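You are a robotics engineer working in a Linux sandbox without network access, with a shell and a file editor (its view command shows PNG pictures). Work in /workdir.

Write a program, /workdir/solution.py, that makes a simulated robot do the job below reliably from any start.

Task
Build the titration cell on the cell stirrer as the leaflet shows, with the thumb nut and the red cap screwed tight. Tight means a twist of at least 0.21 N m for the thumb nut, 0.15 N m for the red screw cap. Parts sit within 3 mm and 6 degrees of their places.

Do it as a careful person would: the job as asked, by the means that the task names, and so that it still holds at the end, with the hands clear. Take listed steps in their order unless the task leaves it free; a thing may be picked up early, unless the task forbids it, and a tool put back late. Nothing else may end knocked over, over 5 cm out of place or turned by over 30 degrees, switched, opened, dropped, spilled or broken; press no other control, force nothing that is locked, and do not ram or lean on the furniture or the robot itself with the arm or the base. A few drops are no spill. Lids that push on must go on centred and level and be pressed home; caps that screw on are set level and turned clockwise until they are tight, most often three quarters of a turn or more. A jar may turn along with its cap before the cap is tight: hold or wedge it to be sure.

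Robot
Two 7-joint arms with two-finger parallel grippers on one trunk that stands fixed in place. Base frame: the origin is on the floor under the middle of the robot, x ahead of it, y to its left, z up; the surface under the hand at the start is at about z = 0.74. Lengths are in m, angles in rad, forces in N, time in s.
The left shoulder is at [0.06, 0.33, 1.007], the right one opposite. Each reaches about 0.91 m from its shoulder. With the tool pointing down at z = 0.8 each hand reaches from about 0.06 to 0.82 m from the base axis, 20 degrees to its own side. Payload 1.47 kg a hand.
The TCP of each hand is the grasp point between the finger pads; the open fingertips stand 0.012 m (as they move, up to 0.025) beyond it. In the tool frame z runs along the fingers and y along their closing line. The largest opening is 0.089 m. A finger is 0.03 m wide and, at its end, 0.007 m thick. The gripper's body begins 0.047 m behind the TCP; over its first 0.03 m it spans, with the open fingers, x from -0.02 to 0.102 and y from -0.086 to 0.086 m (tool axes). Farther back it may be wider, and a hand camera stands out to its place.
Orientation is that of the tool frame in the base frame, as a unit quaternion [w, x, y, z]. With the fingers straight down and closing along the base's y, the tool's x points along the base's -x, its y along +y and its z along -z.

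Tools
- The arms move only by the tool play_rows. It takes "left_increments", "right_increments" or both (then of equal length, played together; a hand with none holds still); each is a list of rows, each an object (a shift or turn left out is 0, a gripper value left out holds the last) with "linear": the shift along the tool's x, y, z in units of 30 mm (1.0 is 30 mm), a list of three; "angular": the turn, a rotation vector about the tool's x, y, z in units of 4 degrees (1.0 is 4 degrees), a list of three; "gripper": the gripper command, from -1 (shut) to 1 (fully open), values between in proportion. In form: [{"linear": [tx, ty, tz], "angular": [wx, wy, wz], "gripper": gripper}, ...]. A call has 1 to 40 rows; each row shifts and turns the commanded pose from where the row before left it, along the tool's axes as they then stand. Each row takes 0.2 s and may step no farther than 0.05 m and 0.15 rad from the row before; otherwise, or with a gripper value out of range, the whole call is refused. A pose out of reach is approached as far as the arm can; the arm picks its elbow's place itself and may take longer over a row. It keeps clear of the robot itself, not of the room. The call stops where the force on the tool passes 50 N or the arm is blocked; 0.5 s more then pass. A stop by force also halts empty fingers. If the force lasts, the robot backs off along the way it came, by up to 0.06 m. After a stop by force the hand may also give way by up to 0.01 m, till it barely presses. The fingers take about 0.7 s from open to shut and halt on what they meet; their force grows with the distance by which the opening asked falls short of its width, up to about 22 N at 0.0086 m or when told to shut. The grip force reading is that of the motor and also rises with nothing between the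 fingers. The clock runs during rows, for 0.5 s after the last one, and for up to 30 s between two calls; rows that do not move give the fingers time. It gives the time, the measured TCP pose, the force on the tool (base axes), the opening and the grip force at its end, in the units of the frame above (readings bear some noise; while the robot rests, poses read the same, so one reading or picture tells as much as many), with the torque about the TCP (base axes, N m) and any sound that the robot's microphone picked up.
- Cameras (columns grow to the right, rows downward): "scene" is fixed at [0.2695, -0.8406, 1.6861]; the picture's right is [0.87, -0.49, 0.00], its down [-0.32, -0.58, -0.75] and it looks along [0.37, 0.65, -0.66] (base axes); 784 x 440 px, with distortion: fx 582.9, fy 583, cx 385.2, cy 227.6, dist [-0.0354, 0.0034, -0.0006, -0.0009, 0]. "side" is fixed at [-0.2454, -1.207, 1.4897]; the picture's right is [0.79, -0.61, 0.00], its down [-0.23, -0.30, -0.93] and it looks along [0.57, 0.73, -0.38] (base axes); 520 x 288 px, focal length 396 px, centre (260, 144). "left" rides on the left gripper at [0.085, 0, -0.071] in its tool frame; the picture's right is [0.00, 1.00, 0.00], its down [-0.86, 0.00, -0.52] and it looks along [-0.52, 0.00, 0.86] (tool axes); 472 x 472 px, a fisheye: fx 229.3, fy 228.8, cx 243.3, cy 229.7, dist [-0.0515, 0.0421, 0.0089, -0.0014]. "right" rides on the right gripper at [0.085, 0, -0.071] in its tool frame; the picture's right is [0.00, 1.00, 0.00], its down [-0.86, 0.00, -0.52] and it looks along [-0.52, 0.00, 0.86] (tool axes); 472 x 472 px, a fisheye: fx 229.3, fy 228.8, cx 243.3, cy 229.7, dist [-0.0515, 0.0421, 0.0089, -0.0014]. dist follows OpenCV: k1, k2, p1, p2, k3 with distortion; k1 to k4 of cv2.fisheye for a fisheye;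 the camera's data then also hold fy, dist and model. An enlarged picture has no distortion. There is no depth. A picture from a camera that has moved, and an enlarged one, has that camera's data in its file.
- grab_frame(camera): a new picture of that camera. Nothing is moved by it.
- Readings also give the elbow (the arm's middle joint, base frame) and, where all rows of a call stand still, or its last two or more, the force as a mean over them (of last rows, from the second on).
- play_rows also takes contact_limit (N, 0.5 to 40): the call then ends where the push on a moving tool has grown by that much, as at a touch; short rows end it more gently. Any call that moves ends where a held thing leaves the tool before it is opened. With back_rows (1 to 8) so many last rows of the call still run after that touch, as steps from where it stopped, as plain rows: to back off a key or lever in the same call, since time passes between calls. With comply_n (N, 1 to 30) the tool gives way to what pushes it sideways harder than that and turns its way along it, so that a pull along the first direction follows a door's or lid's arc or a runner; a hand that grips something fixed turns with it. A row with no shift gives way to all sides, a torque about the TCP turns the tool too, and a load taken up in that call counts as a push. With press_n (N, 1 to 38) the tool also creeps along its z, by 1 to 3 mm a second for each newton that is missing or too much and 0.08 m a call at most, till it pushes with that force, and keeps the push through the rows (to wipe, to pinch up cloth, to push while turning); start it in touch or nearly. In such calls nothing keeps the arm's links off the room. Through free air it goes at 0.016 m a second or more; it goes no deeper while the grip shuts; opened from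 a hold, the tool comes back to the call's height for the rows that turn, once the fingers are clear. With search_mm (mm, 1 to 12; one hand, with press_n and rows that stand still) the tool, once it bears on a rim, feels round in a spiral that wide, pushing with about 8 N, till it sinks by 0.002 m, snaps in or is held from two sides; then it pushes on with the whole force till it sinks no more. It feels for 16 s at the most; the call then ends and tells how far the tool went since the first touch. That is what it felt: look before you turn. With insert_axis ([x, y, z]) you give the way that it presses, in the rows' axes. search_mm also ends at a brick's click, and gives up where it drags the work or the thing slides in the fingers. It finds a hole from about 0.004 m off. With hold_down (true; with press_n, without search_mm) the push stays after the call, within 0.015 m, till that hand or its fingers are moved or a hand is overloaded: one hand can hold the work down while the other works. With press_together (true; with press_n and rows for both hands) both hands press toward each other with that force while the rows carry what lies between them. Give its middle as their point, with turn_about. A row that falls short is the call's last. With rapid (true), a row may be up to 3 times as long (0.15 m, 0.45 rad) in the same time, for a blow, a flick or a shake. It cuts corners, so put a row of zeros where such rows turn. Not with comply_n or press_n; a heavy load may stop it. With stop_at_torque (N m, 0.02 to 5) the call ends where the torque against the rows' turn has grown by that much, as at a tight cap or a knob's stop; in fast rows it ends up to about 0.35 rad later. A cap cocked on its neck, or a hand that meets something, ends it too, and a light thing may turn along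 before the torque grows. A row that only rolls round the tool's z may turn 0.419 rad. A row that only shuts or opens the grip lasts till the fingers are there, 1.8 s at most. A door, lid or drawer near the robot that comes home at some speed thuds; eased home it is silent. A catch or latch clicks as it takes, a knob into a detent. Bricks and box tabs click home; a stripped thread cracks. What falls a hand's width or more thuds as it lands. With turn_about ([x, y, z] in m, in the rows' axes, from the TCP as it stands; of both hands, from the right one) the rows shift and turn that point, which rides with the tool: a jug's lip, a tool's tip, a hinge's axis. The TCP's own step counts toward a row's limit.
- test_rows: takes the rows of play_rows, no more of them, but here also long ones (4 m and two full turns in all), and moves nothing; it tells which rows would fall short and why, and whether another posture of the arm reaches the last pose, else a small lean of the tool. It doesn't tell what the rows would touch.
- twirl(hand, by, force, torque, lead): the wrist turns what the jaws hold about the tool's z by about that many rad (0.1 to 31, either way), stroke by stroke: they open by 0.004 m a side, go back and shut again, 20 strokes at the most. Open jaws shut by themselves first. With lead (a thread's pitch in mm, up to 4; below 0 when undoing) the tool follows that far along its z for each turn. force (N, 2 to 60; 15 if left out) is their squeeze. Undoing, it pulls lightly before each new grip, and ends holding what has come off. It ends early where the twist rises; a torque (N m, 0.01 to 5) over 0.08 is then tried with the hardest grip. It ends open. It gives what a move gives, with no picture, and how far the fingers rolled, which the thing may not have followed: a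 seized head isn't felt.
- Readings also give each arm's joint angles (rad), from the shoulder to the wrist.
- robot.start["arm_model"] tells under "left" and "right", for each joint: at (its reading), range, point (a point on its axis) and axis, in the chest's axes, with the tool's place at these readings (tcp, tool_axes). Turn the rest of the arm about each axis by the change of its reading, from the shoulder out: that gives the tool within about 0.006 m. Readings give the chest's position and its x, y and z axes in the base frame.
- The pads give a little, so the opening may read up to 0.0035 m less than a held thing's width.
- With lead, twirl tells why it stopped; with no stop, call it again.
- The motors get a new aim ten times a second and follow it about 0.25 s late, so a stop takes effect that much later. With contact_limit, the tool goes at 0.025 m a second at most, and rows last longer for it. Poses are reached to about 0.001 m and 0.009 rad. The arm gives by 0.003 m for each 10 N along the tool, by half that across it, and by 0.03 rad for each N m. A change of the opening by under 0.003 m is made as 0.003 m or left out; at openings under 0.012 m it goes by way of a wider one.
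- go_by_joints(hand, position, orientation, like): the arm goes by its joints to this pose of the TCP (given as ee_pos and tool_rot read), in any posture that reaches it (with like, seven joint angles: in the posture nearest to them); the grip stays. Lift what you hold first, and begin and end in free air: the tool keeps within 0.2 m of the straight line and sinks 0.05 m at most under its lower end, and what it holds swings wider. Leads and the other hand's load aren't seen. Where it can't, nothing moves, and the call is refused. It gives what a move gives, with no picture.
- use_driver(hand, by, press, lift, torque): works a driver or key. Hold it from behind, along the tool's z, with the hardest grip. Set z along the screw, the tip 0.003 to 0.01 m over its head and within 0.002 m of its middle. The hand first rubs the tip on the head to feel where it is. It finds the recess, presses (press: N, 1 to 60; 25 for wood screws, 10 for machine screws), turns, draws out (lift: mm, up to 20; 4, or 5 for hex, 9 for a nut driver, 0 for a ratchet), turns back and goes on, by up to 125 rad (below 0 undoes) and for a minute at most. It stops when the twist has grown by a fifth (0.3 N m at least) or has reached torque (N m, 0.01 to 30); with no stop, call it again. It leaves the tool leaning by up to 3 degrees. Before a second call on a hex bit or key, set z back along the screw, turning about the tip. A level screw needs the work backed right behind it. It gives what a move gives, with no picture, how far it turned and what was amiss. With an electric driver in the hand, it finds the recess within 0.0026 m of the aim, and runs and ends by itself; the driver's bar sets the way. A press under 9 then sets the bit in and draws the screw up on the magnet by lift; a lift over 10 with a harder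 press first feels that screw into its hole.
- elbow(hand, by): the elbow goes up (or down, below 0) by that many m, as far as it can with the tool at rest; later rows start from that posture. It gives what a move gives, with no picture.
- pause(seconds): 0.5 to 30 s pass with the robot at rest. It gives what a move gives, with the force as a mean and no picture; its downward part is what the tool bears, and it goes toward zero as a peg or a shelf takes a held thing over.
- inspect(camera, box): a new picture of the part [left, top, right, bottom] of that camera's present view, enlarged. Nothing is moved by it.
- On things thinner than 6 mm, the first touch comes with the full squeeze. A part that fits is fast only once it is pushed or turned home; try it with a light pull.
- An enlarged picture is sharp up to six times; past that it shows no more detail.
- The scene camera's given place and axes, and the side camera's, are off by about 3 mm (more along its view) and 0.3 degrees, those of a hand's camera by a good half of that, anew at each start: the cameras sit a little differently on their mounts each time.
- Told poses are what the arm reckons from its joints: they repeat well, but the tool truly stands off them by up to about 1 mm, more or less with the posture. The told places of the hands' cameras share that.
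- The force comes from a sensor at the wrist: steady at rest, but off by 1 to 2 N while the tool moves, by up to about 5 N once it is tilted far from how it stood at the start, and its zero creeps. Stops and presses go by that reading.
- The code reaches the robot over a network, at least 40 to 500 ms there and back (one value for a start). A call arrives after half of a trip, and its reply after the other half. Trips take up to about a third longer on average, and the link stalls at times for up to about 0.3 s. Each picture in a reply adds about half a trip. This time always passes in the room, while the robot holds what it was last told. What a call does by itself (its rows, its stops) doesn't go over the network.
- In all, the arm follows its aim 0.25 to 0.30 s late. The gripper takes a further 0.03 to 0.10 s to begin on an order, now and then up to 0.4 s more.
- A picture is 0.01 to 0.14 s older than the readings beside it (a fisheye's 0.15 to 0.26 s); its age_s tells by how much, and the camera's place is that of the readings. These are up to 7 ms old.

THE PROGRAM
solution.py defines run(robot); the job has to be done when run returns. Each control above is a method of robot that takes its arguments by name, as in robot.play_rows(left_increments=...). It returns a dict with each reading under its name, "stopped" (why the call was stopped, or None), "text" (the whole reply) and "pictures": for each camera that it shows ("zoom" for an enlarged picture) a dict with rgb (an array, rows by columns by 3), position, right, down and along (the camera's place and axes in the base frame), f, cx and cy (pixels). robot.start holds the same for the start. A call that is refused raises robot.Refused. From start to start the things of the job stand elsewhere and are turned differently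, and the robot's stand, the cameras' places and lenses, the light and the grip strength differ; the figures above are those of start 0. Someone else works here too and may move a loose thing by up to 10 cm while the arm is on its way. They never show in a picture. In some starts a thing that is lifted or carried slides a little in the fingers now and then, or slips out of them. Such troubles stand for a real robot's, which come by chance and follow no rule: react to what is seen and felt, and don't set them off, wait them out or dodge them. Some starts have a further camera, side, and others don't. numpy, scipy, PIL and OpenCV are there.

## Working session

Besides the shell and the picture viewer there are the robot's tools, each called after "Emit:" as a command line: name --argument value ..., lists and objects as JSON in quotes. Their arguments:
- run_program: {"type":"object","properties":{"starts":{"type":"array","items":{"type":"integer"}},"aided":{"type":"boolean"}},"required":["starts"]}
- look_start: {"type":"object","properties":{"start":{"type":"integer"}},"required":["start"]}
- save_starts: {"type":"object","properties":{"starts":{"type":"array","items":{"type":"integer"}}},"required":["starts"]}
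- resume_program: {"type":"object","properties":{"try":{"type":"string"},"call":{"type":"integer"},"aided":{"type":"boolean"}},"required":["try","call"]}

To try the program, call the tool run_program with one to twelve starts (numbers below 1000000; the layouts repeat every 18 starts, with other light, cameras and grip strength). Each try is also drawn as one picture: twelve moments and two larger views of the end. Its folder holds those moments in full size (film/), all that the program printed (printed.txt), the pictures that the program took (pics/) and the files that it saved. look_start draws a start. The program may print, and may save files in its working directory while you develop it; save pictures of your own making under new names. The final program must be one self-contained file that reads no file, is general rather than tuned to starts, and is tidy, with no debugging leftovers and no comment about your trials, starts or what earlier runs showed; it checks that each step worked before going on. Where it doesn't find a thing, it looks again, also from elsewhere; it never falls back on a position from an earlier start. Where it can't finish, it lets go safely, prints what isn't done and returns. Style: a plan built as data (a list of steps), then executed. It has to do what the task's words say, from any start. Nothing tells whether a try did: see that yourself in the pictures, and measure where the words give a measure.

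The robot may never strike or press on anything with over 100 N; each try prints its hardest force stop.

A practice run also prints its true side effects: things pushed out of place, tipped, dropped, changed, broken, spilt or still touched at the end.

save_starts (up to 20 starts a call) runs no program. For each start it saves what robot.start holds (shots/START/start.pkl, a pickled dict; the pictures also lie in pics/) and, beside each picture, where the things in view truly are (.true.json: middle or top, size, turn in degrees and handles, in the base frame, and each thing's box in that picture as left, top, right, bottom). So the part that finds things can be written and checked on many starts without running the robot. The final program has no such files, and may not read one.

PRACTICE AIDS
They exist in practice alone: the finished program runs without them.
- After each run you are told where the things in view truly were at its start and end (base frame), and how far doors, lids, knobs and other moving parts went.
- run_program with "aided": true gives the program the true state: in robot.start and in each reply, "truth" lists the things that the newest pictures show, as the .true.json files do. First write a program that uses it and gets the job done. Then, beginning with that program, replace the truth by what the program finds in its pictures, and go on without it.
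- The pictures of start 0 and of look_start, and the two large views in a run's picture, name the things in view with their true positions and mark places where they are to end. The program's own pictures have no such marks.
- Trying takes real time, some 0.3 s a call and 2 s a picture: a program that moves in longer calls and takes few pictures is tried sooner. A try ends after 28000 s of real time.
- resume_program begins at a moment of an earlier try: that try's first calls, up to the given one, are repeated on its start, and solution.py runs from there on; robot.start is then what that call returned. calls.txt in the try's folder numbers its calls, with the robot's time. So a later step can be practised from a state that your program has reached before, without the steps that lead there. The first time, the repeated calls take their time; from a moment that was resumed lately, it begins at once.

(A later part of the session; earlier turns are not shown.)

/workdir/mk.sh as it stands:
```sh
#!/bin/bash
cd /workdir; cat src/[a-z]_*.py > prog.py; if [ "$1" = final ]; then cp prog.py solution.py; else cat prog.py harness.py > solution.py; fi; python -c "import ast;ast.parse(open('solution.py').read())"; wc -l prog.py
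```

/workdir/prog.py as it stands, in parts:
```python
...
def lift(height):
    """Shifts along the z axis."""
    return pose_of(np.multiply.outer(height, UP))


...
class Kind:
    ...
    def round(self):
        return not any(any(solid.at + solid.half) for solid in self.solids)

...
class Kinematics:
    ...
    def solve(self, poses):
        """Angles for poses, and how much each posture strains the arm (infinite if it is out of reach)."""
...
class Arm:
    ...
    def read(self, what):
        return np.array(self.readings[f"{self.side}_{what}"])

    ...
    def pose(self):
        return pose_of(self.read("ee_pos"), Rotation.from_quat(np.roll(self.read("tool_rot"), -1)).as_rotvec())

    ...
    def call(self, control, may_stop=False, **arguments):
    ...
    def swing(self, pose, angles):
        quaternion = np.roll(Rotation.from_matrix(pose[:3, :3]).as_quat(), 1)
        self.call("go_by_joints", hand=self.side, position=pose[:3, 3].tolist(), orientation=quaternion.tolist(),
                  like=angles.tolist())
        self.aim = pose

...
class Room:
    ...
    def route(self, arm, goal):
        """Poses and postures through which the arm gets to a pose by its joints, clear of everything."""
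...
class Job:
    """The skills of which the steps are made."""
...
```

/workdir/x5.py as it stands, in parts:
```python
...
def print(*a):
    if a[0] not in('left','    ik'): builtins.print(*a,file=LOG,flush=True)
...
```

Emit:
run_program --starts '[100,101,102,103,104,105,106,107,108,109,110,111]'

```text
start 100: the program ran to its end; ended at 770 s after 467 calls; force stops 0; side effects: none; picture: runs/045_start100/film.png
truly, at the start (base frame, m): cell stirrer middle [0.429, 0.28, 0.831], turned 46.0 degrees; glass cell body middle [0.587, 0.06, 0.79], turned 28.0 degrees; stirring disc middle [0.555, -0.069, 0.745], turned 161.0 degrees; cell lid middle [0.77, 0.197, 0.76], turned -121.0 degrees; rubber septum middle [0.648, -0.322, 0.774], turned -83.0 degrees; wide joint sleeve middle [0.633, -0.203, 0.772], turned -83.0 degrees; narrow joint sleeve middle [0.638, -0.242, 0.772], turned -83.0 degrees; narrow joint sleeve middle [0.643, -0.282, 0.772], turned -83.0 degrees; generator electrode middle [0.499, 0.075, 0.785], turned -150.0 degrees; orange drying tube middle [0.69, -0.236, 0.793], turned -83.0 degrees; black indicator electrode middle [0.695, -0.275, 0.796], turned -83.0 degrees; gas inlet tube middle [0.7, -0.315, 0.794], turned -83.0 degrees; thumb nut middle [0.646, -0.096, 0.748], turned 57.0 degrees; red screw cap middle [0.556, -0.215, 0.751], turned -137.0 degrees; electrode holder middle [0.666, -0.259, 0.757], turned -83.0 degrees
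truly, at the end (base frame, m): cell stirrer middle [0.468, 0.365, 0.831], turned 56.0 degrees; glass cell body middle [0.482, 0.355, 0.832], turned 64.0 degrees; stirring disc middle [0.483, 0.35, 0.791], turned 148.0 degrees; cell lid middle [0.467, 0.364, 0.896], turned 55.0 degrees; rubber septum middle [0.504, 0.339, 0.917], turned -67.0 degrees; wide joint sleeve middle [0.633, -0.203, 0.772], turned -83.0 degrees; narrow joint sleeve middle [0.638, -0.242, 0.772], turned -83.0 degrees; narrow joint sleeve middle [0.643, -0.282, 0.772], turned -83.0 degrees; generator electrode middle [0.499, 0.075, 0.785], turned -150.0 degrees; orange drying tube middle [0.69, -0.236, 0.793], turned -83.0 degrees; black indicator electrode middle [0.695, -0.275, 0.796], turned -83.0 degrees; gas inlet tube middle [0.403, 0.201, 0.747], turned 125.0 degrees; thumb nut middle [0.426, 0.393, 0.918], turned 83.0 degrees; red screw cap middle [0.504, 0.339, 0.916], turned 87.0 degrees
Could not centre the disc: the right arm has no free way to its goal.
Could not take the hands away: the right arm has no free way to its goal.
Could not fit the right sleeve: the left arm does not reach its goal.
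Not done: fit the right sleeve; fit the left sleeve; fit the wide sleeve; fit the black electrode; fit the gas tube; fit the generator; fit the drying tube; take the hands away.

start 101: the program ran to its end; ended at 1074 s after 581 calls; force stops 0; side effects: none; picture: runs/045_start101/film.png
truly, at the start (base frame, m): cell stirrer middle [0.625, -0.033, 0.831], turned -173.0 degrees; glass cell body middle [0.555, 0.12, 0.79], turned 107.0 degrees; stirring disc middle [0.475, 0.022, 0.745], turned -27.0 degrees; cell lid middle [0.552, 0.289, 0.76], turned -127.0 degrees; rubber septum middle [0.562, -0.326, 0.774], turned -93.0 degrees; wide joint sleeve middle [0.569, -0.206, 0.772], turned -93.0 degrees; narrow joint sleeve middle [0.566, -0.246, 0.772], turned -93.0 degrees; narrow joint sleeve middle [0.564, -0.286, 0.772], turned -93.0 degrees; generator electrode middle [0.715, -0.291, 0.785], turned -1.0 degrees; orange drying tube middle [0.618, -0.248, 0.793], turned -93.0 degrees; black indicator electrode middle [0.616, -0.288, 0.796], turned -93.0 degrees; gas inlet tube middle [0.614, -0.328, 0.794], turned -93.0 degrees; thumb nut middle [0.698, 0.094, 0.748], turned -9.0 degrees; red screw cap middle [0.428, -0.275, 0.751], turned -110.0 degrees; brass spacer middle [0.49, -0.605, 0.748], turned 90.0 degrees; brass spacer middle [0.49, -0.655, 0.748], turned 90.0 degrees
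truly, at the end (base frame, m): cell stirrer middle [0.625, -0.033, 0.831], turned -173.0 degrees; glass cell body middle [0.622, -0.015, 0.832], turned 125.0 degrees; stirring disc middle [0.621, -0.015, 0.791], turned -52.0 degrees; cell lid middle [0.624, -0.033, 0.896], turned -173.0 degrees; rubber septum middle [0.618, 0.011, 0.917], turned -71.0 degrees; wide joint sleeve middle [0.625, -0.035, 0.893], turned -8.0 degrees; narrow joint sleeve middle [0.647, -0.009, 0.893], turned -125.0 degrees; narrow joint sleeve middle [0.596, -0.015, 0.893], turned -174.0 degrees; generator electrode middle [0.625, -0.035, 0.884], turned 96.0 degrees; orange drying tube middle [0.625, -0.034, 0.948], turned -77.0 degrees; black indicator electrode middle [0.648, -0.009, 0.891], turned 153.0 degrees; gas inlet tube middle [0.597, -0.015, 0.889], turned -47.0 degrees; thumb nut middle [0.631, -0.082, 0.918], turned -40.0 degrees; red screw cap middle [0.619, 0.011, 0.916], turned 87.0 degrees

start 102: the program ran to its end; ended at 1070 s after 552 calls; force stops 0; side effects: none; picture: runs/045_start102/film.png
truly, at the start (base frame, m): cell stirrer middle [0.636, -0.063, 0.831], turned 137.0 degrees; glass cell body middle [0.431, 0.089, 0.79], turned 115.0 degrees; stirring disc middle [0.468, -0.122, 0.745], turned 168.0 degrees; cell lid middle [0.575, 0.166, 0.76], turned -12.0 degrees; rubber septum middle [0.596, -0.359, 0.774], turned -93.0 degrees; wide joint sleeve middle [0.602, -0.239, 0.772], turned -93.0 degrees; narrow joint sleeve middle [0.6, -0.279, 0.772], turned -93.0 degrees; narrow joint sleeve middle [0.598, -0.319, 0.772], turned -93.0 degrees; generator electrode middle [0.619, 0.061, 0.785], turned -113.0 degrees; orange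 drying tube middle [0.652, -0.282, 0.793], turned -93.0 degrees; black indicator electrode middle [0.65, -0.322, 0.796], turned -93.0 degrees; gas inlet tube middle [0.648, -0.361, 0.794], turned -93.0 degrees; thumb nut middle [0.49, -0.011, 0.748], turned -137.0 degrees; red screw cap middle [0.454, -0.282, 0.751], turned -96.0 degrees; electrode holder middle [0.625, -0.3, 0.757], turned -93.0 degrees; turntable knob middle [0.5, -0.545, 0.748], turned 90.0 degrees
truly, at the end (base frame, m): cell stirrer middle [0.636, -0.062, 0.831], turned 137.0 degrees; glass cell body middle [0.648, -0.049, 0.832], turned 92.0 degrees; stirring disc middle [0.648, -0.048, 0.791], turned 154.0 degrees; cell lid middle [0.637, -0.063, 0.896], turned 137.0 degrees; rubber septum middle [0.667, -0.03, 0.917], turned -67.0 degrees; wide joint sleeve middle [0.635, -0.064, 0.893], turned -60.0 degrees; narrow joint sleeve middle [0.669, -0.065, 0.893], turned -21.0 degrees; narrow joint sleeve middle [0.633, -0.03, 0.893], turned -115.0 degrees; generator electrode middle [0.635, -0.064, 0.884], turned -39.0 degrees; orange drying tube middle [0.635, -0.063, 0.948], turned -68.0 degrees; black indicator electrode middle [0.67, -0.065, 0.891], turned 82.0 degrees; gas inlet tube middle [0.633, -0.03, 0.889], turned -98.0 degrees; thumb nut middle [0.602, -0.099, 0.918], turned -170.0 degrees; red screw cap middle [0.667, -0.03, 0.916], turned 99.0 degrees

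start 103: the program ran to its end; ended at 943 s after 483 calls; force stops 0; side effects: none; picture: runs/045_start103/film.png
truly, at the start (base frame, m): cell stirrer middle [0.502, -0.011, 0.831], turned -95.0 degrees; glass cell body middle [0.563, 0.33, 0.79], turned 27.0 degrees; stirring disc middle [0.463, 0.118, 0.745], turned -43.0 degrees; cell lid middle [0.782, 0.247, 0.76], turned -87.0 degrees; rubber septum middle [0.55, -0.292, 0.774], turned -100.0 degrees; wide joint sleeve middle [0.571, -0.174, 0.772], turned -100.0 degrees; narrow joint sleeve middle [0.564, -0.213, 0.772], turned -100.0 degrees; narrow joint sleeve middle [0.557, -0.253, 0.772], turned -100.0 degrees; generator electrode middle [0.572, -0.108, 0.785], turned 62.0 degrees; orange drying tube middle [0.615, -0.222, 0.793], turned -100.0 degrees; black indicator electrode middle [0.608, -0.261, 0.796], turned -100.0 degrees; gas inlet tube middle [0.602, -0.301, 0.794], turned -100.0 degrees; thumb nut middle [0.632, 0.233, 0.748], turned -134.0 degrees; red screw cap middle [0.585, 0.144, 0.751], turned -107.0 degrees; electrode holder middle [0.586, -0.237, 0.757], turned -100.0 degrees
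truly, at the end (base frame, m): cell stirrer middle [0.415, 0.013, 0.831], turned -93.0 degrees; glass cell body middle [0.398, 0.015, 0.832], turned 14.0 degrees; stirring disc middle [0.398, 0.016, 0.791], turned -76.0 degrees; cell lid middle [0.415, 0.014, 0.896], turned -93.0 degrees; rubber septum middle [0.371, 0.016, 0.917], turned -54.0 degrees; wide joint sleeve middle [0.571, -0.174, 0.772], turned -100.0 degrees; narrow joint sleeve middle [0.564, -0.213, 0.772], turned -100.0 degrees; narrow joint sleeve middle [0.557, -0.253, 0.772], turned -100.0 degrees; generator electrode middle [0.572, -0.108, 0.785], turned 62.0 degrees; orange drying tube middle [0.615, -0.222, 0.793], turned -100.0 degrees; black indicator electrode middle [0.608, -0.261, 0.796], turned -100.0 degrees; gas inlet tube middle [0.602, -0.301, 0.794], turned -86.0 degrees; thumb nut middle [0.465, 0.011, 0.918], turned 174.0 degrees; red screw cap middle [0.371, 0.016, 0.916], turned 38.0 degrees; electrode holder middle [0.586, -0.237, 0.757], turned -100.0 degrees
Could not fit the right sleeve: the left arm refused a move: it found no way there; nothing moved.
Could not take the hands away: the left arm refused a move: it found no way there; nothing moved.
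Not done: fit the right sleeve; fit the left sleeve; fit the wide sleeve; fit the black electrode; fit the gas tube; fit the generator; fit the drying tube; take the hands away.

start 104: the program ran to its end; ended at 973 s after 606 calls; force stops 0; side effects: none; picture: runs/045_start104/film.png
truly, at the start (base frame, m): cell stirrer middle [0.571, 0.091, 0.831], turned 107.0 degrees; glass cell body middle [0.728, 0.156, 0.79], turned 10.0 degrees; stirring disc middle [0.729, -0.029, 0.745], turned -131.0 degrees; cell lid middle [0.72, 0.343, 0.76], turned -98.0 degrees; rubber septum middle [0.54, -0.258, 0.774], turned -105.0 degrees; wide joint sleeve middle [0.572, -0.142, 0.772], turned -105.0 degrees; narrow joint sleeve middle [0.562, -0.181, 0.772], turned -105.0 degrees; narrow joint sleeve middle [0.551, -0.219, 0.772], turned -105.0 degrees; generator electrode middle [0.449, -0.161, 0.785], turned -32.0 degrees; orange drying tube middle [0.612, -0.195, 0.793], turned -105.0 degrees; black indicator electrode middle [0.601, -0.233, 0.796], turned -105.0 degrees; gas inlet tube middle [0.59, -0.272, 0.794], turned -105.0 degrees; thumb nut middle [0.79, 0.017, 0.748], turned 78.0 degrees; red screw cap middle [0.661, -0.344, 0.751], turned -46.0 degrees; brass spacer middle [0.54, -0.655, 0.748], turned 90.0 degrees; brass spacer middle [0.54, -0.605, 0.748], turned 90.0 degrees
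truly, at the end (base frame, m): cell stirrer middle [0.571, 0.091, 0.831], turned 106.0 degrees; glass cell body middle [0.588, 0.096, 0.832], turned 7.0 degrees; stirring disc middle [0.59, 0.096, 0.791], turned -115.0 degrees; cell lid middle [0.571, 0.09, 0.896], turned 106.0 degrees; rubber septum middle [0.613, 0.102, 0.917], turned -78.0 degrees; wide joint sleeve middle [0.569, 0.089, 0.893], turned -40.0 degrees; narrow joint sleeve middle [0.598, 0.072, 0.893], turned -31.0 degrees; narrow joint sleeve middle [0.584, 0.12, 0.893], turned -82.0 degrees; generator electrode middle [0.57, 0.089, 0.884], turned 33.0 degrees; orange drying tube middle [0.57, 0.09, 0.948], turned -71.0 degrees; black indicator electrode middle [0.599, 0.072, 0.891], turned -120.0 degrees; gas inlet tube middle [0.585, 0.12, 0.889], turned -100.0 degrees; thumb nut middle [0.523, 0.076, 0.918], turned 14.0 degrees; red screw cap middle [0.614, 0.102, 0.916], turned 138.0 degrees

start 105: the program ran to its end; ended at 991 s after 615 calls; force stops 0; side effects: none; picture: runs/045_start105/film.png
truly, at the start (base frame, m): cell stirrer middle [0.734, 0.157, 0.831], turned -109.0 degrees; glass cell body middle [0.571, 0.125, 0.79], turned 130.0 degrees; stirring disc middle [0.555, 0.015, 0.745], turned -60.0 degrees; cell lid middle [0.747, 0.328, 0.76], turned 147.0 degrees; rubber septum middle [0.659, -0.267, 0.774], turned -72.0 degrees; wide joint sleeve middle [0.622, -0.152, 0.772], turned -72.0 degrees; narrow joint sleeve middle [0.634, -0.19, 0.772], turned -72.0 degrees; narrow joint sleeve middle [0.646, -0.229, 0.772], turned -72.0 degrees; generator electrode middle [0.649, 0.018, 0.785], turned 33.0 degrees; orange drying tube middle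 [0.684, -0.175, 0.793], turned -72.0 degrees; black indicator electrode middle [0.696, -0.213, 0.796], turned -72.0 degrees; gas inlet tube middle [0.708, -0.251, 0.794], turned -72.0 degrees; thumb nut middle [0.759, 0.038, 0.748], turned 120.0 degrees; red screw cap middle [0.659, -0.046, 0.751], turned -160.0 degrees; brass spacer middle [0.64, -0.655, 0.748], turned 90.0 degrees; brass spacer middle [0.64, -0.605, 0.748], turned 90.0 degrees
truly, at the end (base frame, m): cell stirrer middle [0.734, 0.157, 0.831], turned -109.0 degrees; glass cell body middle [0.718, 0.163, 0.832], turned 143.0 degrees; stirring disc middle [0.718, 0.164, 0.791], turned -54.0 degrees; cell lid middle [0.735, 0.157, 0.896], turned -109.0 degrees; rubber septum middle [0.61, 0.175, 0.748], turned 157.0 degrees; wide joint sleeve middle [0.622, -0.152, 0.772], turned -72.0 degrees; narrow joint sleeve middle [0.634, -0.19, 0.772], turned -72.0 degrees; narrow joint sleeve middle [0.646, -0.229, 0.772], turned -72.0 degrees; generator electrode middle [0.649, 0.018, 0.785], turned 33.0 degrees; orange drying tube middle [0.684, -0.175, 0.793], turned -72.0 degrees; black indicator electrode middle [0.696, -0.213, 0.796], turned -72.0 degrees; gas inlet tube middle [0.708, -0.251, 0.794], turned -73.0 degrees; thumb nut middle [0.781, 0.141, 0.918], turned 101.0 degrees; red screw cap middle [0.659, -0.046, 0.751], turned -160.0 degrees
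Could not fit the septum: the septum is not to be found.
Not done: fit the septum; fit the red cap; screw the red cap tight; fit the right sleeve; fit the left sleeve; fit the wide sleeve; fit the black electrode; fit the gas tube; fit the generator; fit the drying tube; take the hands away.

start 106: the program ran to its end; ended at 988 s after 561 calls; force stops 0; side effects: none; picture: runs/045_start106/film.png
truly, at the start (base frame, m): cell stirrer middle [0.472, -0.07, 0.831], turned 12.0 degrees; glass cell body middle [0.68, 0.037, 0.79], turned 56.0 degrees; stirring disc middle [0.504, 0.277, 0.745], turned 154.0 degrees; cell lid middle [0.77, 0.244, 0.76], turned -46.0 degrees; rubber septum middle [0.593, -0.233, 0.774], turned -116.0 degrees; wide joint sleeve middle [0.646, -0.125, 0.772], turned -116.0 degrees; narrow joint sleeve middle [0.628, -0.161, 0.772], turned -116.0 degrees; narrow joint sleeve middle [0.611, -0.197, 0.772], turned -116.0 degrees; generator electrode middle [0.718, -0.06, 0.785], turned 140.0 degrees; orange drying tube middle [0.675, -0.184, 0.793], turned -116.0 degrees; black indicator electrode middle [0.657, -0.22, 0.796], turned -116.0 degrees; gas inlet tube middle [0.64, -0.256, 0.794], turned -116.0 degrees; thumb nut middle [0.48, 0.158, 0.748], turned -129.0 degrees; red screw cap middle [0.55, 0.087, 0.751], turned -140.0 degrees; electrode holder middle [0.643, -0.191, 0.757], turned -116.0 degrees; turntable knob middle [0.55, -0.445, 0.748], turned 90.0 degrees
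truly, at the end (base frame, m): cell stirrer middle [0.471, -0.071, 0.831], turned 14.0 degrees; glass cell body middle [0.475, -0.089, 0.832], turned 40.0 degrees; stirring disc middle [0.475, -0.089, 0.791], turned 124.0 degrees; cell lid middle [0.472, -0.072, 0.896], turned 15.0 degrees; rubber septum middle [0.483, -0.115, 0.917], turned -109.0 degrees; wide joint sleeve middle [0.471, -0.069, 0.893], turned -31.0 degrees; narrow joint sleeve middle [0.452, -0.098, 0.893], turned 167.0 degrees; narrow joint sleeve middle [0.502, -0.085, 0.893], turned -171.0 degrees; generator electrode middle [0.472, -0.068, 0.884], turned -136.0 degrees; orange drying tube middle [0.472, -0.068, 0.948], turned -91.0 degrees; black indicator electrode middle [0.453, -0.099, 0.891], turned 160.0 degrees; gas inlet tube middle [0.502, -0.085, 0.889], turned -71.0 degrees; thumb nut middle [0.459, -0.023, 0.918], turned -157.0 degrees; red screw cap middle [0.483, -0.115, 0.916], turned 14.0 degrees

start 107: the program ran to its end; ended at 917 s after 566 calls; force stops 0; side effects: none; picture: runs/045_start107/film.png
truly, at the start (base frame, m): cell stirrer middle [0.647, -0.106, 0.831], turned -91.0 degrees; glass cell body middle [0.442, -0.021, 0.79], turned -156.0 degrees; stirring disc middle [0.539, 0.343, 0.745], turned 113.0 degrees; cell lid middle [0.625, 0.136, 0.76], turned -124.0 degrees; rubber septum middle [0.569, -0.329, 0.774], turned -90.0 degrees; wide joint sleeve middle [0.569, -0.209, 0.772], turned -90.0 degrees; narrow joint sleeve middle [0.569, -0.249, 0.772], turned -90.0 degrees; narrow joint sleeve middle [0.569, -0.289, 0.772], turned -90.0 degrees; generator electrode middle [0.526, -0.104, 0.785], turned -153.0 degrees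; orange drying tube middle [0.621, -0.249, 0.793], turned -90.0 degrees; black indicator electrode middle [0.621, -0.289, 0.796], turned -90.0 degrees; gas inlet tube middle [0.621, -0.329, 0.794], turned -90.0 degrees; thumb nut middle [0.377, 0.099, 0.748], turned 134.0 degrees; red screw cap middle [0.491, -0.23, 0.751], turned 48.0 degrees; electrode holder middle [0.595, -0.269, 0.757], turned -90.0 degrees; turntable knob middle [0.5, -0.545, 0.748], turned 90.0 degrees
truly, at the end (base frame, m): cell stirrer middle [0.647, -0.106, 0.831], turned -91.0 degrees; glass cell body middle [0.629, -0.106, 0.832], turned 172.0 degrees; stirring disc middle [0.629, -0.106, 0.791], turned 133.0 degrees; cell lid middle [0.647, -0.106, 0.896], turned -92.0 degrees; rubber septum middle [0.602, -0.104, 0.917], turned -72.0 degrees; wide joint sleeve middle [0.65, -0.106, 0.893], turned -103.0 degrees; narrow joint sleeve middle [0.627, -0.079, 0.893], turned 16.0 degrees; narrow joint sleeve middle [0.626, -0.131, 0.893], turned 88.0 degrees; generator electrode middle [0.65, -0.106, 0.884], turned 66.0 degrees; orange drying tube middle [0.65, -0.106, 0.948], turned -82.0 degrees; black indicator electrode middle [0.628, -0.079, 0.891], turned -132.0 degrees; gas inlet tube middle [0.626, -0.131, 0.889], turned -142.0 degrees; thumb nut middle [0.697, -0.107, 0.918], turned 83.0 degrees; red screw cap middle [0.602, -0.105, 0.916], turned -135.0 degrees

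start 108: the program ran to its end; ended at 974 s after 608 calls; force stops 0; side effects: none; picture: runs/045_start108/film.png
truly, at the start (base frame, m): cell stirrer middle [0.643, 0.005, 0.831], turned -179.0 degrees; glass cell body middle [0.781, 0.189, 0.79], turned 23.0 degrees; stirring disc middle [0.586, -0.212, 0.745], turned -86.0 degrees; cell lid middle [0.62, 0.265, 0.76], turned 141.0 degrees; rubber septum middle [0.726, -0.309, 0.774], turned -73.0 degrees; wide joint sleeve middle [0.69, -0.195, 0.772], turned -73.0 degrees; narrow joint sleeve middle [0.702, -0.233, 0.772], turned -73.0 degrees; narrow joint sleeve middle [0.714, -0.271, 0.772], turned -73.0 degrees; generator electrode middle [0.742, -0.029, 0.785], turned -32.0 degrees; orange drying tube middle [0.751, -0.217, 0.793], turned -73.0 degrees; black indicator electrode middle [0.763, -0.256, 0.796], turned -73.0 degrees; gas inlet tube middle [0.775, -0.294, 0.794], turned -73.0 degrees; thumb nut middle [0.538, 0.07, 0.748], turned 145.0 degrees; red screw cap middle [0.546, -0.006, 0.751], turned -146.0 degrees; brass spacer middle [0.54, -0.605, 0.748], turned 90.0 degrees; brass spacer middle [0.54, -0.655, 0.748], turned 90.0 degrees
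truly, at the end (base frame, m): cell stirrer middle [0.642, 0.005, 0.831], turned -179.0 degrees; glass cell body middle [0.642, 0.023, 0.832], turned -17.0 degrees; stirring disc middle [0.641, 0.022, 0.791], turned -78.0 degrees; cell lid middle [0.642, 0.005, 0.896], turned 180.0 degrees; rubber septum middle [0.642, 0.049, 0.917], turned -41.0 degrees; wide joint sleeve middle [0.642, 0.003, 0.893], turned 39.0 degrees; narrow joint sleeve middle [0.669, 0.025, 0.893], turned -91.0 degrees; narrow joint sleeve middle [0.617, 0.026, 0.893], turned -46.0 degrees; generator electrode middle [0.642, 0.003, 0.884], turned -13.0 degrees; orange drying tube middle [0.642, 0.003, 0.948], turned -53.0 degrees; black indicator electrode middle [0.669, 0.025, 0.891], turned -163.0 degrees; gas inlet tube middle [0.618, 0.026, 0.889], turned 36.0 degrees; thumb nut middle [0.643, -0.045, 0.918], turned 105.0 degrees; red screw cap middle [0.642, 0.049, 0.916], turned 111.0 degrees

start 109: the program ran to its end; ended at 1054 s after 672 calls; force stops 0; side effects: none; picture: runs/045_start109/film.png
truly, at the start (base frame, m): cell stirrer middle [0.66, -0.01, 0.831], turned 168.0 degrees; glass cell body middle [0.456, 0.172, 0.79], turned -45.0 degrees; stirring disc middle [0.685, 0.284, 0.745], turned 0.0 degrees; cell lid middle [0.597, 0.15, 0.76], turned -77.0 degrees; rubber septum middle [0.585, -0.275, 0.774], turned -105.0 degrees; wide joint sleeve middle [0.617, -0.159, 0.772], turned -105.0 degrees; narrow joint sleeve middle [0.606, -0.198, 0.772], turned -105.0 degrees; narrow joint sleeve middle [0.596, -0.236, 0.772], turned -105.0 degrees; generator electrode middle [0.491, -0.212, 0.785], turned 41.0 degrees; orange drying tube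 middle [0.657, -0.211, 0.793], turned -105.0 degrees; black indicator electrode middle [0.646, -0.25, 0.796], turned -105.0 degrees; gas inlet tube middle [0.635, -0.289, 0.794], turned -105.0 degrees; thumb nut middle [0.733, 0.21, 0.748], turned 132.0 degrees; red screw cap middle [0.53, -0.054, 0.751], turned 21.0 degrees; electrode holder middle [0.626, -0.224, 0.757], turned -105.0 degrees
truly, at the end (base frame, m): cell stirrer middle [0.66, -0.01, 0.831], turned 168.0 degrees; glass cell body middle [0.663, 0.008, 0.832], turned -58.0 degrees; stirring disc middle [0.664, 0.009, 0.791], turned -19.0 degrees; cell lid middle [0.66, -0.01, 0.896], turned 167.0 degrees; rubber septum middle [0.67, 0.034, 0.917], turned -78.0 degrees; wide joint sleeve middle [0.66, -0.013, 0.893], turned 19.0 degrees; narrow joint sleeve middle [0.69, 0.004, 0.893], turned -111.0 degrees; narrow joint sleeve middle [0.64, 0.016, 0.893], turned -95.0 degrees; generator electrode middle [0.66, -0.013, 0.884], turned 127.0 degrees; orange drying tube middle [0.66, -0.013, 0.948], turned -91.0 degrees; black indicator electrode middle [0.69, 0.004, 0.891], turned -121.0 degrees; gas inlet tube middle [0.641, 0.016, 0.889], turned -78.0 degrees; thumb nut middle [0.649, -0.058, 0.918], turned 88.0 degrees; red screw cap middle [0.67, 0.033, 0.916], turned -151.0 degrees

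start 110: the program ran to its end; ended at 1053 s after 604 calls; force stops 0; side effects: none; picture: runs/045_start110/film.png
truly, at the start (base frame, m): cell stirrer middle [0.597, 0.02, 0.831], turned -106.0 degrees; glass cell body middle [0.441, 0.115, 0.79], turned 175.0 degrees; stirring disc middle [0.523, -0.131, 0.745], turned -29.0 degrees; cell lid middle [0.661, 0.195, 0.76], turned -76.0 degrees; rubber septum middle [0.638, -0.289, 0.774], turned -77.0 degrees; wide joint sleeve middle [0.61, -0.172, 0.772], turned -77.0 degrees; narrow joint sleeve middle [0.619, -0.211, 0.772], turned -77.0 degrees; narrow joint sleeve middle [0.629, -0.25, 0.772], turned -77.0 degrees; generator electrode middle [0.678, -0.12, 0.785], turned 57.0 degrees; orange drying tube middle [0.67, -0.199, 0.793], turned -77.0 degrees; black indicator electrode middle [0.679, -0.238, 0.796], turned -77.0 degrees; gas inlet tube middle [0.688, -0.277, 0.794], turned -77.0 degrees; thumb nut middle [0.547, -0.188, 0.748], turned -61.0 degrees; red screw cap middle [0.382, -0.087, 0.751], turned -180.0 degrees; electrode holder middle [0.649, -0.225, 0.757], turned -77.0 degrees; turntable knob middle [0.5, -0.495, 0.748], turned 90.0 degrees
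truly, at the end (base frame, m): cell stirrer middle [0.598, 0.02, 0.831], turned -106.0 degrees; glass cell body middle [0.581, 0.026, 0.832], turned 179.0 degrees; stirring disc middle [0.581, 0.027, 0.791], turned -2.0 degrees; cell lid middle [0.598, 0.021, 0.896], turned -106.0 degrees; rubber septum middle [0.555, 0.033, 0.917], turned -52.0 degrees; wide joint sleeve middle [0.6, 0.02, 0.893], turned -119.0 degrees; narrow joint sleeve middle [0.586, 0.051, 0.893], turned 11.0 degrees; narrow joint sleeve middle [0.572, 0.002, 0.893], turned 43.0 degrees; generator electrode middle [0.6, 0.02, 0.884], turned 31.0 degrees; orange drying tube middle [0.599, 0.02, 0.948], turned -42.0 degrees; black indicator electrode middle [0.586, 0.051, 0.891], turned 36.0 degrees; gas inlet tube middle [0.572, 0.002, 0.889], turned 10.0 degrees; thumb nut middle [0.646, 0.007, 0.918], turned -62.0 degrees; red screw cap middle [0.555, 0.033, 0.916], turned -15.0 degrees

start 111: the program ran to its end; ended at 1122 s after 661 calls; force stops 0; side effects: none; picture: runs/045_start111/film.png
truly, at the start (base frame, m): cell stirrer middle [0.712, -0.02, 0.831], turned -91.0 degrees; glass cell body middle [0.624, 0.163, 0.79], turned -164.0 degrees; stirring disc middle [0.528, -0.099, 0.745], turned 179.0 degrees; cell lid middle [0.557, 0.308, 0.76], turned 8.0 degrees; rubber septum middle [0.7, -0.291, 0.774], turned -72.0 degrees; wide joint sleeve middle [0.664, -0.177, 0.772], turned -72.0 degrees; narrow joint sleeve middle [0.676, -0.215, 0.772], turned -72.0 degrees; narrow joint sleeve middle [0.688, -0.253, 0.772], turned -72.0 degrees; generator electrode middle [0.516, -0.039, 0.785], turned 20.0 degrees; orange drying tube middle [0.726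, -0.199, 0.793], turned -72.0 degrees; black indicator electrode middle [0.738, -0.237, 0.796], turned -72.0 degrees; gas inlet tube middle [0.75, -0.275, 0.794], turned -72.0 degrees; thumb nut middle [0.77, 0.192, 0.748], turned -149.0 degrees; red screw cap middle [0.588, 0.069, 0.751], turned 31.0 degrees; brass spacer middle [0.59, -0.605, 0.748], turned 90.0 degrees; brass spacer middle [0.59, -0.555, 0.748], turned 90.0 degrees
truly, at the end (base frame, m): cell stirrer middle [0.712, -0.021, 0.831], turned -90.0 degrees; glass cell body middle [0.695, -0.02, 0.832], turned -175.0 degrees; stirring disc middle [0.696, -0.019, 0.791], turned -152.0 degrees; cell lid middle [0.712, -0.02, 0.896], turned -90.0 degrees; rubber septum middle [0.668, -0.02, 0.917], turned -51.0 degrees; wide joint sleeve middle [0.715, -0.021, 0.893], turned -76.0 degrees; narrow joint sleeve middle [0.693, 0.006, 0.893], turned -43.0 degrees; narrow joint sleeve middle [0.692, -0.045, 0.893], turned -117.0 degrees; generator electrode middle [0.715, -0.021, 0.884], turned -40.0 degrees; orange drying tube middle [0.715, -0.021, 0.948], turned -52.0 degrees; black indicator electrode middle [0.693, 0.006, 0.891], turned 38.0 degrees; gas inlet tube middle [0.693, -0.045, 0.889], turned -97.0 degrees; thumb nut middle [0.762, -0.021, 0.918], turned -161.0 degrees; red screw cap middle [0.668, -0.02, 0.916], turned -172.0 degrees
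```

```bash
cd /workdir; cat tr_a.txt; ./mk.sh
```

```text
2 ok 2
3 ok 2
4 ok 2
5 ok 4
6 TROUBLE fit the disc | no grasp takes the disc to its place | rac(64,-26,-102) sti(61,3,-132) lid(51,15,-54) gla(38,32) gen(70,-14) red(41,-25) dis(72,-6) thu(53,-5)
7 ok 3
8 ok 3
9 ok 4
10 ok 4
11 ok 3
12 ok 3
13 TROUBLE fit the thumb nut | no grasp takes the thumb nut to its place | rac(69,-21,-84) sti(56,8,-19) lid(78,20,-67) gla(41,13) gen(57,-10) red(44,-8) dis(66,-3) thu(77,10)
14 ok 5
15 ok 11
16 ok 2
17 ok 3
18 ok 2
19 TROUBLE fit the disc | no grasp takes the disc to its place | rac(62,-20,-105) sti(41,-2,-101) lid(64,20,-30) gla(75,13) gen(63,-0) red(50,-13) dis(71,-18) thu(69,1)
20 ok 4
21 ok 3
22 ok 2
23 ok 3
24 ok 2
25 TROUBLE fit the lid | no grasp takes the lid to its place | rac(58,-30,-108) sti(66,-10,81) lid(75,21,-77) gla(44,17) gen(68,-22) red(49,-27) dis(61,7) thu(66,15)
26 ok 2
27 ok 2
28 ok 2
29 ok 3
30 ok 2
31 ok 3
32 TROUBLE fit the disc | no grasp takes the disc to its place | rac(58,-24,-101) sti(50,15,-10) lid(68,31,165) gla(75,12) gen(52,-6) red(38,-12) dis(72,-12) thu(44,-5)
33 TROUBLE fit the disc | no grasp takes the disc to its place | rac(62,-24,-81) sti(48,10,129) lid(64,18,-174) gla(52,-1) gen(68,-35) red(50,-15) dis(71,-5) thu(55,-10)
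34 ok 3
35 ok 3
36 ok 3
37 ok 2
38 ok 5
39 ok 2
40 ok 2
41 ok 4
42 ok 4
43 ok 5
44 ok 2
45 ok 3
46 ok 4
47 ok 4
48 ok 2
49 ok 3
1509 prog.py
```

Emit:
run_program --starts '[100,103,105]' --aided true

```text
start 100: the program ran to its end; ended at 1000 s after 633 calls; force stops 0; side effects: none; picture: runs/046_start100/film.png
truly, at the start (base frame, m): cell stirrer middle [0.429, 0.28, 0.831], turned 46.0 degrees; glass cell body middle [0.587, 0.06, 0.79], turned 28.0 degrees; stirring disc middle [0.555, -0.069, 0.745], turned 161.0 degrees; cell lid middle [0.77, 0.197, 0.76], turned -121.0 degrees; rubber septum middle [0.648, -0.322, 0.774], turned -83.0 degrees; wide joint sleeve middle [0.633, -0.203, 0.772], turned -83.0 degrees; narrow joint sleeve middle [0.638, -0.242, 0.772], turned -83.0 degrees; narrow joint sleeve middle [0.643, -0.282, 0.772], turned -83.0 degrees; generator electrode middle [0.499, 0.075, 0.785], turned -150.0 degrees; orange drying tube middle [0.69, -0.236, 0.793], turned -83.0 degrees; black indicator electrode middle [0.695, -0.275, 0.796], turned -83.0 degrees; gas inlet tube middle [0.7, -0.315, 0.794], turned -83.0 degrees; thumb nut middle [0.646, -0.096, 0.748], turned 57.0 degrees; red screw cap middle [0.556, -0.215, 0.751], turned -137.0 degrees; electrode holder middle [0.666, -0.259, 0.757], turned -83.0 degrees
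truly, at the end (base frame, m): cell stirrer middle [0.429, 0.281, 0.831], turned 46.0 degrees; glass cell body middle [0.443, 0.267, 0.832], turned 44.0 degrees; stirring disc middle [0.444, 0.267, 0.791], turned 174.0 degrees; cell lid middle [0.429, 0.28, 0.896], turned 46.0 degrees; rubber septum middle [0.461, 0.25, 0.917], turned -26.0 degrees; wide joint sleeve middle [0.428, 0.282, 0.893], turned -17.0 degrees; narrow joint sleeve middle [0.426, 0.248, 0.893], turned -85.0 degrees; narrow joint sleeve middle [0.462, 0.285, 0.893], turned -14.0 degrees; generator electrode middle [0.428, 0.282, 0.884], turned -163.0 degrees; orange drying tube middle [0.428, 0.282, 0.948], turned -17.0 degrees; black indicator electrode middle [0.427, 0.249, 0.891], turned 24.0 degrees; gas inlet tube middle [0.461, 0.285, 0.889], turned -22.0 degrees; thumb nut middle [0.393, 0.315, 0.918], turned 16.0 degrees; red screw cap middle [0.461, 0.249, 0.916], turned 68.0 degrees

start 103: the program ran to its end; ended at 1231 s after 644 calls; force stops 0; side effects: none; picture: runs/046_start103/film.png
truly, at the start (base frame, m): cell stirrer middle [0.502, -0.011, 0.831], turned -95.0 degrees; glass cell body middle [0.563, 0.33, 0.79], turned 27.0 degrees; stirring disc middle [0.463, 0.118, 0.745], turned -43.0 degrees; cell lid middle [0.782, 0.247, 0.76], turned -87.0 degrees; rubber septum middle [0.55, -0.292, 0.774], turned -100.0 degrees; wide joint sleeve middle [0.571, -0.174, 0.772], turned -100.0 degrees; narrow joint sleeve middle [0.564, -0.213, 0.772], turned -100.0 degrees; narrow joint sleeve middle [0.557, -0.253, 0.772], turned -100.0 degrees; generator electrode middle [0.572, -0.108, 0.785], turned 62.0 degrees; orange drying tube middle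 [0.615, -0.222, 0.793], turned -100.0 degrees; black indicator electrode middle [0.608, -0.261, 0.796], turned -100.0 degrees; gas inlet tube middle [0.602, -0.301, 0.794], turned -100.0 degrees; thumb nut middle [0.632, 0.233, 0.748], turned -134.0 degrees; red screw cap middle [0.585, 0.144, 0.751], turned -107.0 degrees; electrode holder middle [0.586, -0.237, 0.757], turned -100.0 degrees
truly, at the end (base frame, m): cell stirrer middle [0.502, -0.011, 0.831], turned -95.0 degrees; glass cell body middle [0.484, -0.009, 0.832], turned 12.0 degrees; stirring disc middle [0.485, -0.008, 0.791], turned 5.0 degrees; cell lid middle [0.502, -0.012, 0.896], turned -94.0 degrees; rubber septum middle [0.457, -0.008, 0.917], turned -66.0 degrees; wide joint sleeve middle [0.505, -0.012, 0.893], turned -124.0 degrees; narrow joint sleeve middle [0.483, 0.016, 0.893], turned -140.0 degrees; narrow joint sleeve middle [0.48, -0.035, 0.893], turned -92.0 degrees; generator electrode middle [0.505, -0.012, 0.884], turned 98.0 degrees; orange drying tube middle [0.505, -0.012, 0.948], turned -74.0 degrees; black indicator electrode middle [0.483, 0.016, 0.891], turned -134.0 degrees; gas inlet tube middle [0.48, -0.035, 0.889], turned 25.0 degrees; thumb nut middle [0.552, -0.016, 0.918], turned -173.0 degrees; red screw cap middle [0.457, -0.008, 0.916], turned 36.0 degrees

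start 105: the program ran to its end; ended at 1041 s after 625 calls; force stops 0; side effects: none; picture: runs/046_start105/film.png
truly, at the start (base frame, m): cell stirrer middle [0.734, 0.157, 0.831], turned -109.0 degrees; glass cell body middle [0.571, 0.125, 0.79], turned 130.0 degrees; stirring disc middle [0.555, 0.015, 0.745], turned -60.0 degrees; cell lid middle [0.747, 0.328, 0.76], turned 147.0 degrees; rubber septum middle [0.659, -0.267, 0.774], turned -72.0 degrees; wide joint sleeve middle [0.622, -0.152, 0.772], turned -72.0 degrees; narrow joint sleeve middle [0.634, -0.19, 0.772], turned -72.0 degrees; narrow joint sleeve middle [0.646, -0.229, 0.772], turned -72.0 degrees; generator electrode middle [0.649, 0.018, 0.785], turned 33.0 degrees; orange drying tube middle [0.684, -0.175, 0.793], turned -72.0 degrees; black indicator electrode middle [0.696, -0.213, 0.796], turned -72.0 degrees; gas inlet tube middle [0.708, -0.251, 0.794], turned -72.0 degrees; thumb nut middle [0.759, 0.038, 0.748], turned 120.0 degrees; red screw cap middle [0.659, -0.046, 0.751], turned -160.0 degrees; brass spacer middle [0.64, -0.655, 0.748], turned 90.0 degrees; brass spacer middle [0.64, -0.605, 0.748], turned 90.0 degrees
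truly, at the end (base frame, m): cell stirrer middle [0.734, 0.157, 0.831], turned -109.0 degrees; glass cell body middle [0.718, 0.164, 0.832], turned 140.0 degrees; stirring disc middle [0.716, 0.163, 0.791], turned 71.0 degrees; cell lid middle [0.735, 0.158, 0.896], turned -110.0 degrees; rubber septum middle [0.693, 0.172, 0.917], turned -83.0 degrees; wide joint sleeve middle [0.738, 0.156, 0.893], turned -55.0 degrees; narrow joint sleeve middle [0.725, 0.188, 0.893], turned -1.0 degrees; narrow joint sleeve middle [0.707, 0.141, 0.893], turned -104.0 degrees; generator electrode middle [0.738, 0.156, 0.884], turned 40.0 degrees; orange drying tube middle [0.739, 0.156, 0.948], turned -46.0 degrees; black indicator electrode middle [0.726, 0.188, 0.891], turned 5.0 degrees; gas inlet tube middle [0.708, 0.141, 0.889], turned -54.0 degrees; thumb nut middle [0.781, 0.141, 0.918], turned 93.0 degrees; red screw cap middle [0.693, 0.173, 0.916], turned 58.0 degrees
```

```bash
cd /workdir && tail -25 runs/045_start103/calls.txt | cut -c1-330; echo; wc -l runs/045_start100/calls.txt
```

```text
451 902.7 s go_by_joints
452 904.0 s play_rows
453 905.2 s play_rows
454 906.4 s play_rows
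455 907.5 s play_rows
456 908.7 s play_rows
457 909.8 s play_rows
458 911.4 s play_rows
459 913.4 s play_rows
460 916.3 s play_rows
461 917.8 s play_rows
462 920.7 s play_rows
463 922.1 s play_rows
464 924.9 s play_rows
465 926.2 s play_rows
466 928.9 s play_rows
467 930.3 s play_rows
468 932.0 s play_rows
469 933.4 s play_rows
470 934.6 s play_rows
471 936.0 s play_rows
472 937.8 s play_rows
473 939.2 s play_rows
474 940.4 s play_rows
475 941.7 s play_rows

467 runs/045_start100/calls.txt
```

View /workdir/runs/045_start103/film.png

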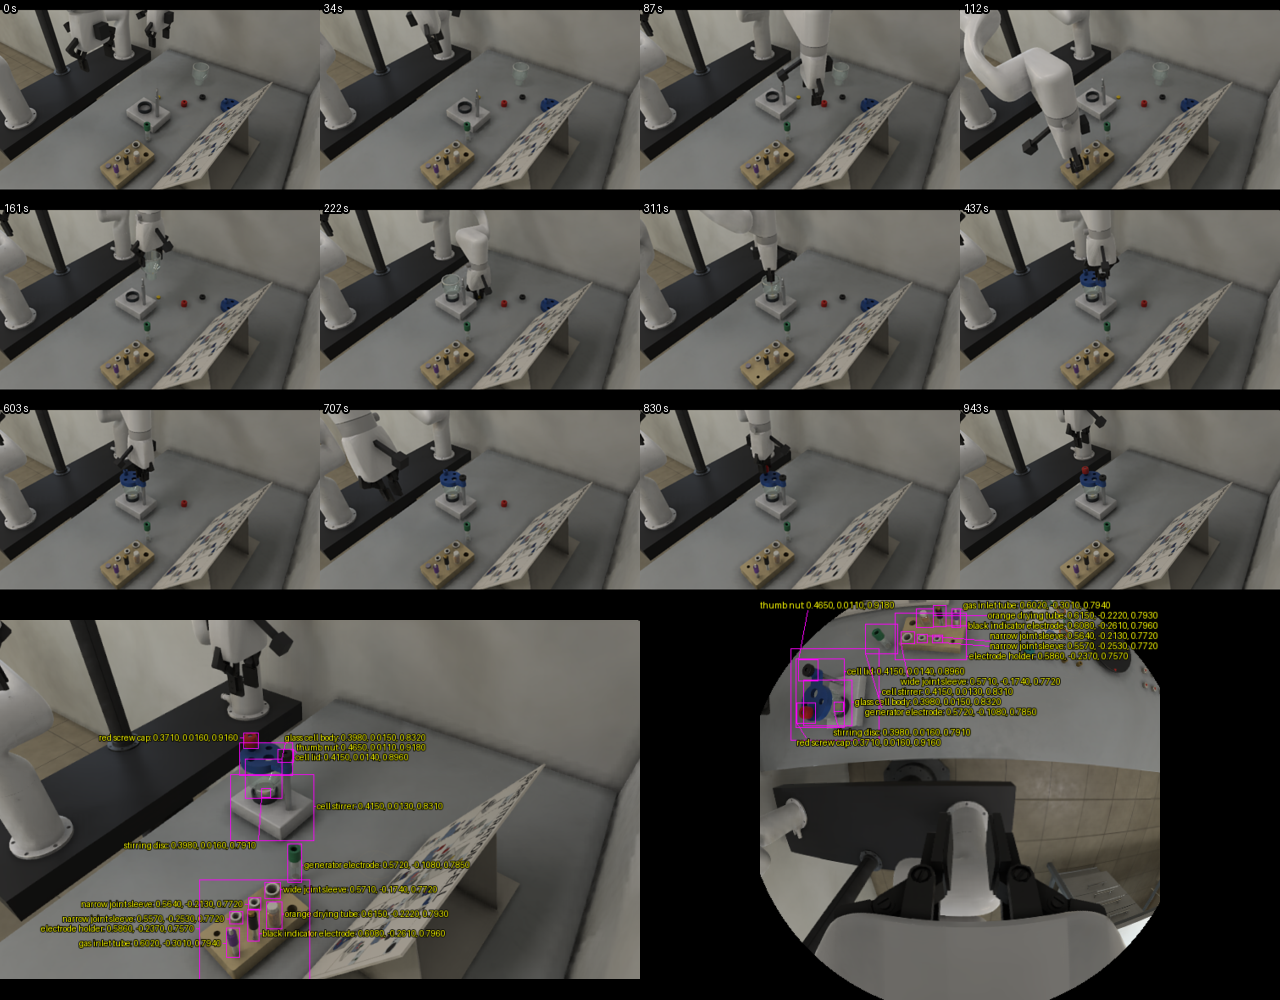

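```bash
cd /workdir && cat mkres.py; cat > solution.py <<'E'
def run(robot):
    s=robot.start
    for k in ('left_ee_pos','left_tool_rot','left_joint angles','left_elbow','left_width'): print(k,s[k])
    print([k for k in s])
    print(s.get('text','')[:600])
E
```

```text
"mkres.py RUN n code : experiment that rebuilds the Job as it was at picture n of a run (for resume_program)"
import sys,pickle,numpy as np
run,n,code=sys.argv[1],int(sys.argv[2]),sys.argv[3]
M=[m for m in pickle.load(open(f'runs/{run}/meta.pkl','rb')) if 'where' in m and m['n']<=n]
st=pickle.load(open(f"shots/{run.split('start')[1]}/start.pkl",'rb'))
L=lambda x:np.asarray(x).tolist()
cams={s:[m for m in M if m['side']==s][-1] for s in ('left','right')}
S=dict(arm_model=st['arm_model'],pictures={s:dict(f=float(st['pictures'][s]['f']),cx=float(st['pictures'][s]['cx']),cy=float(st['pictures'][s]['cy']),rgb=[0]*472) for s in cams})
print(f"""
def _exp(robot):
    robot.start=dict(robot.start,**{S!r}); robot.start['chest position']={L(st['chest position'])}
    job=Job(robot); job.where.update({{k:np.array(v) for k,v in { {k:L(v) for k,v in M[-1]['where'].items()} !r}.items()}}); job.room.on.update({M[-1]['on']!r})
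    for arm,(mount,white) in zip(job.arms,{[(L(c['mount']),L(c['white'])) for c in cams.values()]!r}): arm.mount,arm.white=np.array(mount),np.array(white,np.float32)
    {code}
_run=_exp
""")
```

Emit:
resume_program --try "045_start103" --call 463

```text
start 103: the program ran to its end; ended at 919 s after 0 calls; force stops 0; side effects: none; picture: runs/047_start103/film.png
truly, at the start (base frame, m): cell stirrer middle [0.502, -0.011, 0.831], turned -95.0 degrees; glass cell body middle [0.563, 0.33, 0.79], turned 27.0 degrees; stirring disc middle [0.463, 0.118, 0.745], turned -43.0 degrees; cell lid middle [0.782, 0.247, 0.76], turned -87.0 degrees; rubber septum middle [0.55, -0.292, 0.774], turned -100.0 degrees; wide joint sleeve middle [0.571, -0.174, 0.772], turned -100.0 degrees; narrow joint sleeve middle [0.564, -0.213, 0.772], turned -100.0 degrees; narrow joint sleeve middle [0.557, -0.253, 0.772], turned -100.0 degrees; generator electrode middle [0.572, -0.108, 0.785], turned 62.0 degrees; orange drying tube middle [0.615, -0.222, 0.793], turned -100.0 degrees; black indicator electrode middle [0.608, -0.261, 0.796], turned -100.0 degrees; gas inlet tube middle [0.602, -0.301, 0.794], turned -100.0 degrees; thumb nut middle [0.632, 0.233, 0.748], turned -134.0 degrees; red screw cap middle [0.585, 0.144, 0.751], turned -107.0 degrees; electrode holder middle [0.586, -0.237, 0.757], turned -100.0 degrees
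truly, at the end (base frame, m): cell stirrer middle [0.415, 0.013, 0.831], turned -93.0 degrees; glass cell body middle [0.398, 0.015, 0.832], turned 14.0 degrees; stirring disc middle [0.398, 0.016, 0.791], turned -76.0 degrees; cell lid middle [0.415, 0.014, 0.896], turned -93.0 degrees; rubber septum middle [0.371, 0.016, 0.917], turned -54.0 degrees; wide joint sleeve middle [0.571, -0.174, 0.772], turned -100.0 degrees; narrow joint sleeve middle [0.564, -0.213, 0.772], turned -100.0 degrees; narrow joint sleeve middle [0.557, -0.253, 0.772], turned -100.0 degrees; generator electrode middle [0.572, -0.108, 0.785], turned 62.0 degrees; orange drying tube middle [0.615, -0.222, 0.793], turned -100.0 degrees; black indicator electrode middle [0.608, -0.261, 0.796], turned -100.0 degrees; gas inlet tube middle [0.602, -0.301, 0.794], turned -86.0 degrees; thumb nut middle [0.465, 0.011, 0.918], turned 174.0 degrees; red screw cap middle [0.371, 0.016, 0.916], turned 38.0 degrees; electrode holder middle [0.586, -0.237, 0.757], turned -100.0 degrees
left_ee_pos [0.3706, 0.0166, 0.9907]
left_tool_rot [0.001, 1.0, 0.022, 0.0]
left_joint angles [0.557, -0.113, 0.222, 2.094, 0.028, 1.155, 0.81]
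left_elbow [0.0691, 0.311, 1.3041]
left_width 0.0323
['stopped', 'text', 'time_s', 'left_ee_pos', 'left_tool_rot', 'left_wrist_force', 'left_wrist_torque', 'left_width', 'left_finger_force', 'left_joint angles', 'left_elbow', 'right_ee_pos', 'right_tool_rot', 'right_wrist_force', 'right_wrist_torque', 'right_width', 'right_finger_force', 'right_joint angles', 'right_elbow', "left joints allow a turn about the tool's z of", 'chest position', 'chest axes', 'pictures', 'arm_model']
time_s: 918.5
left_ee_pos: [0.3706, 0.0166, 0.9907]
left_tool_rot: [0.001, 1.0, 0.022, 0.0]
left_wrist_force: [-0.4, -0.5, 0.0]
left_wrist_torque: [0.09, -0.06, -0.02]
left_width: 0.0323
left_finger_force: 0.1
left_joint angles: [0.557, -0.113, 0.222, 2.094, 0.028, 1.155, 0.81]
left_elbow: [0.0691, 0.311, 1.3041]
right_ee_pos: [0.22, -0.33, 1.15]
right_tool_rot: [0.001, 0.991, 0.002, 0.13]
right_wrist_force: [-0.3, -0.1, 0.3]
right_wrist_torque: [0.02, -0.03, 0.02]
right_width: 0.022
right_finger_force: 0.0
right_joint angles: [0.002, -1.22, 0.0, 2.367, -0.002, 1.735, -0.002]
right_elbow: [-0.
```

Emit:
save_starts --starts '[100,103,105]'

```text
shots/100: start.pkl, pics/000_scene.true.json, pics/000_right.true.json, pics/000_left.true.json, pics/000_side.true.json
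shots/103: start.pkl, pics/000_scene.true.json, pics/000_right.true.json, pics/000_left.true.json, pics/000_side.true.json
shots/105: start.pkl, pics/000_scene.true.json, pics/000_right.true.json, pics/000_left.true.json, pics/000_side.true.json
```

```bash
cd /workdir && cat prog.py > solution.py && cat >> solution.py <<'E'

def run(robot):
    job=Job(robot); arm=job.arms[0]
    np.set_printoptions(precision=3,suppress=True)
    print([ (np.round(r,2)) for r in robot.start['arm_model']['left']['range']])
    def tr(name,pose,like=True):
        q=arm.kinematics.solve(pose[None])[0][0]
        try:
            if like: arm.swing(pose,q)
            else: arm.call("go_by_joints",hand='left',position=pose[:3,3].tolist(),orientation=np.roll(Rotation.from_matrix(pose[:3,:3]).as_quat(),1).tolist())
            print(name,'ok',q,arm.read('joint angles')); return True
        except Trouble as e: print(name,e,q); return False
    p0=arm.pose
    print([ (p[:3,3],q) for p,q in job.room.route(arm,arm.home)])
    if not tr('home',arm.home):
        tr('up',lift(0.03)@p0)
        if not tr('home',arm.home):
            tr('hub',arm.hub); tr('home',arm.home)
E
```

```text
(no output)
```

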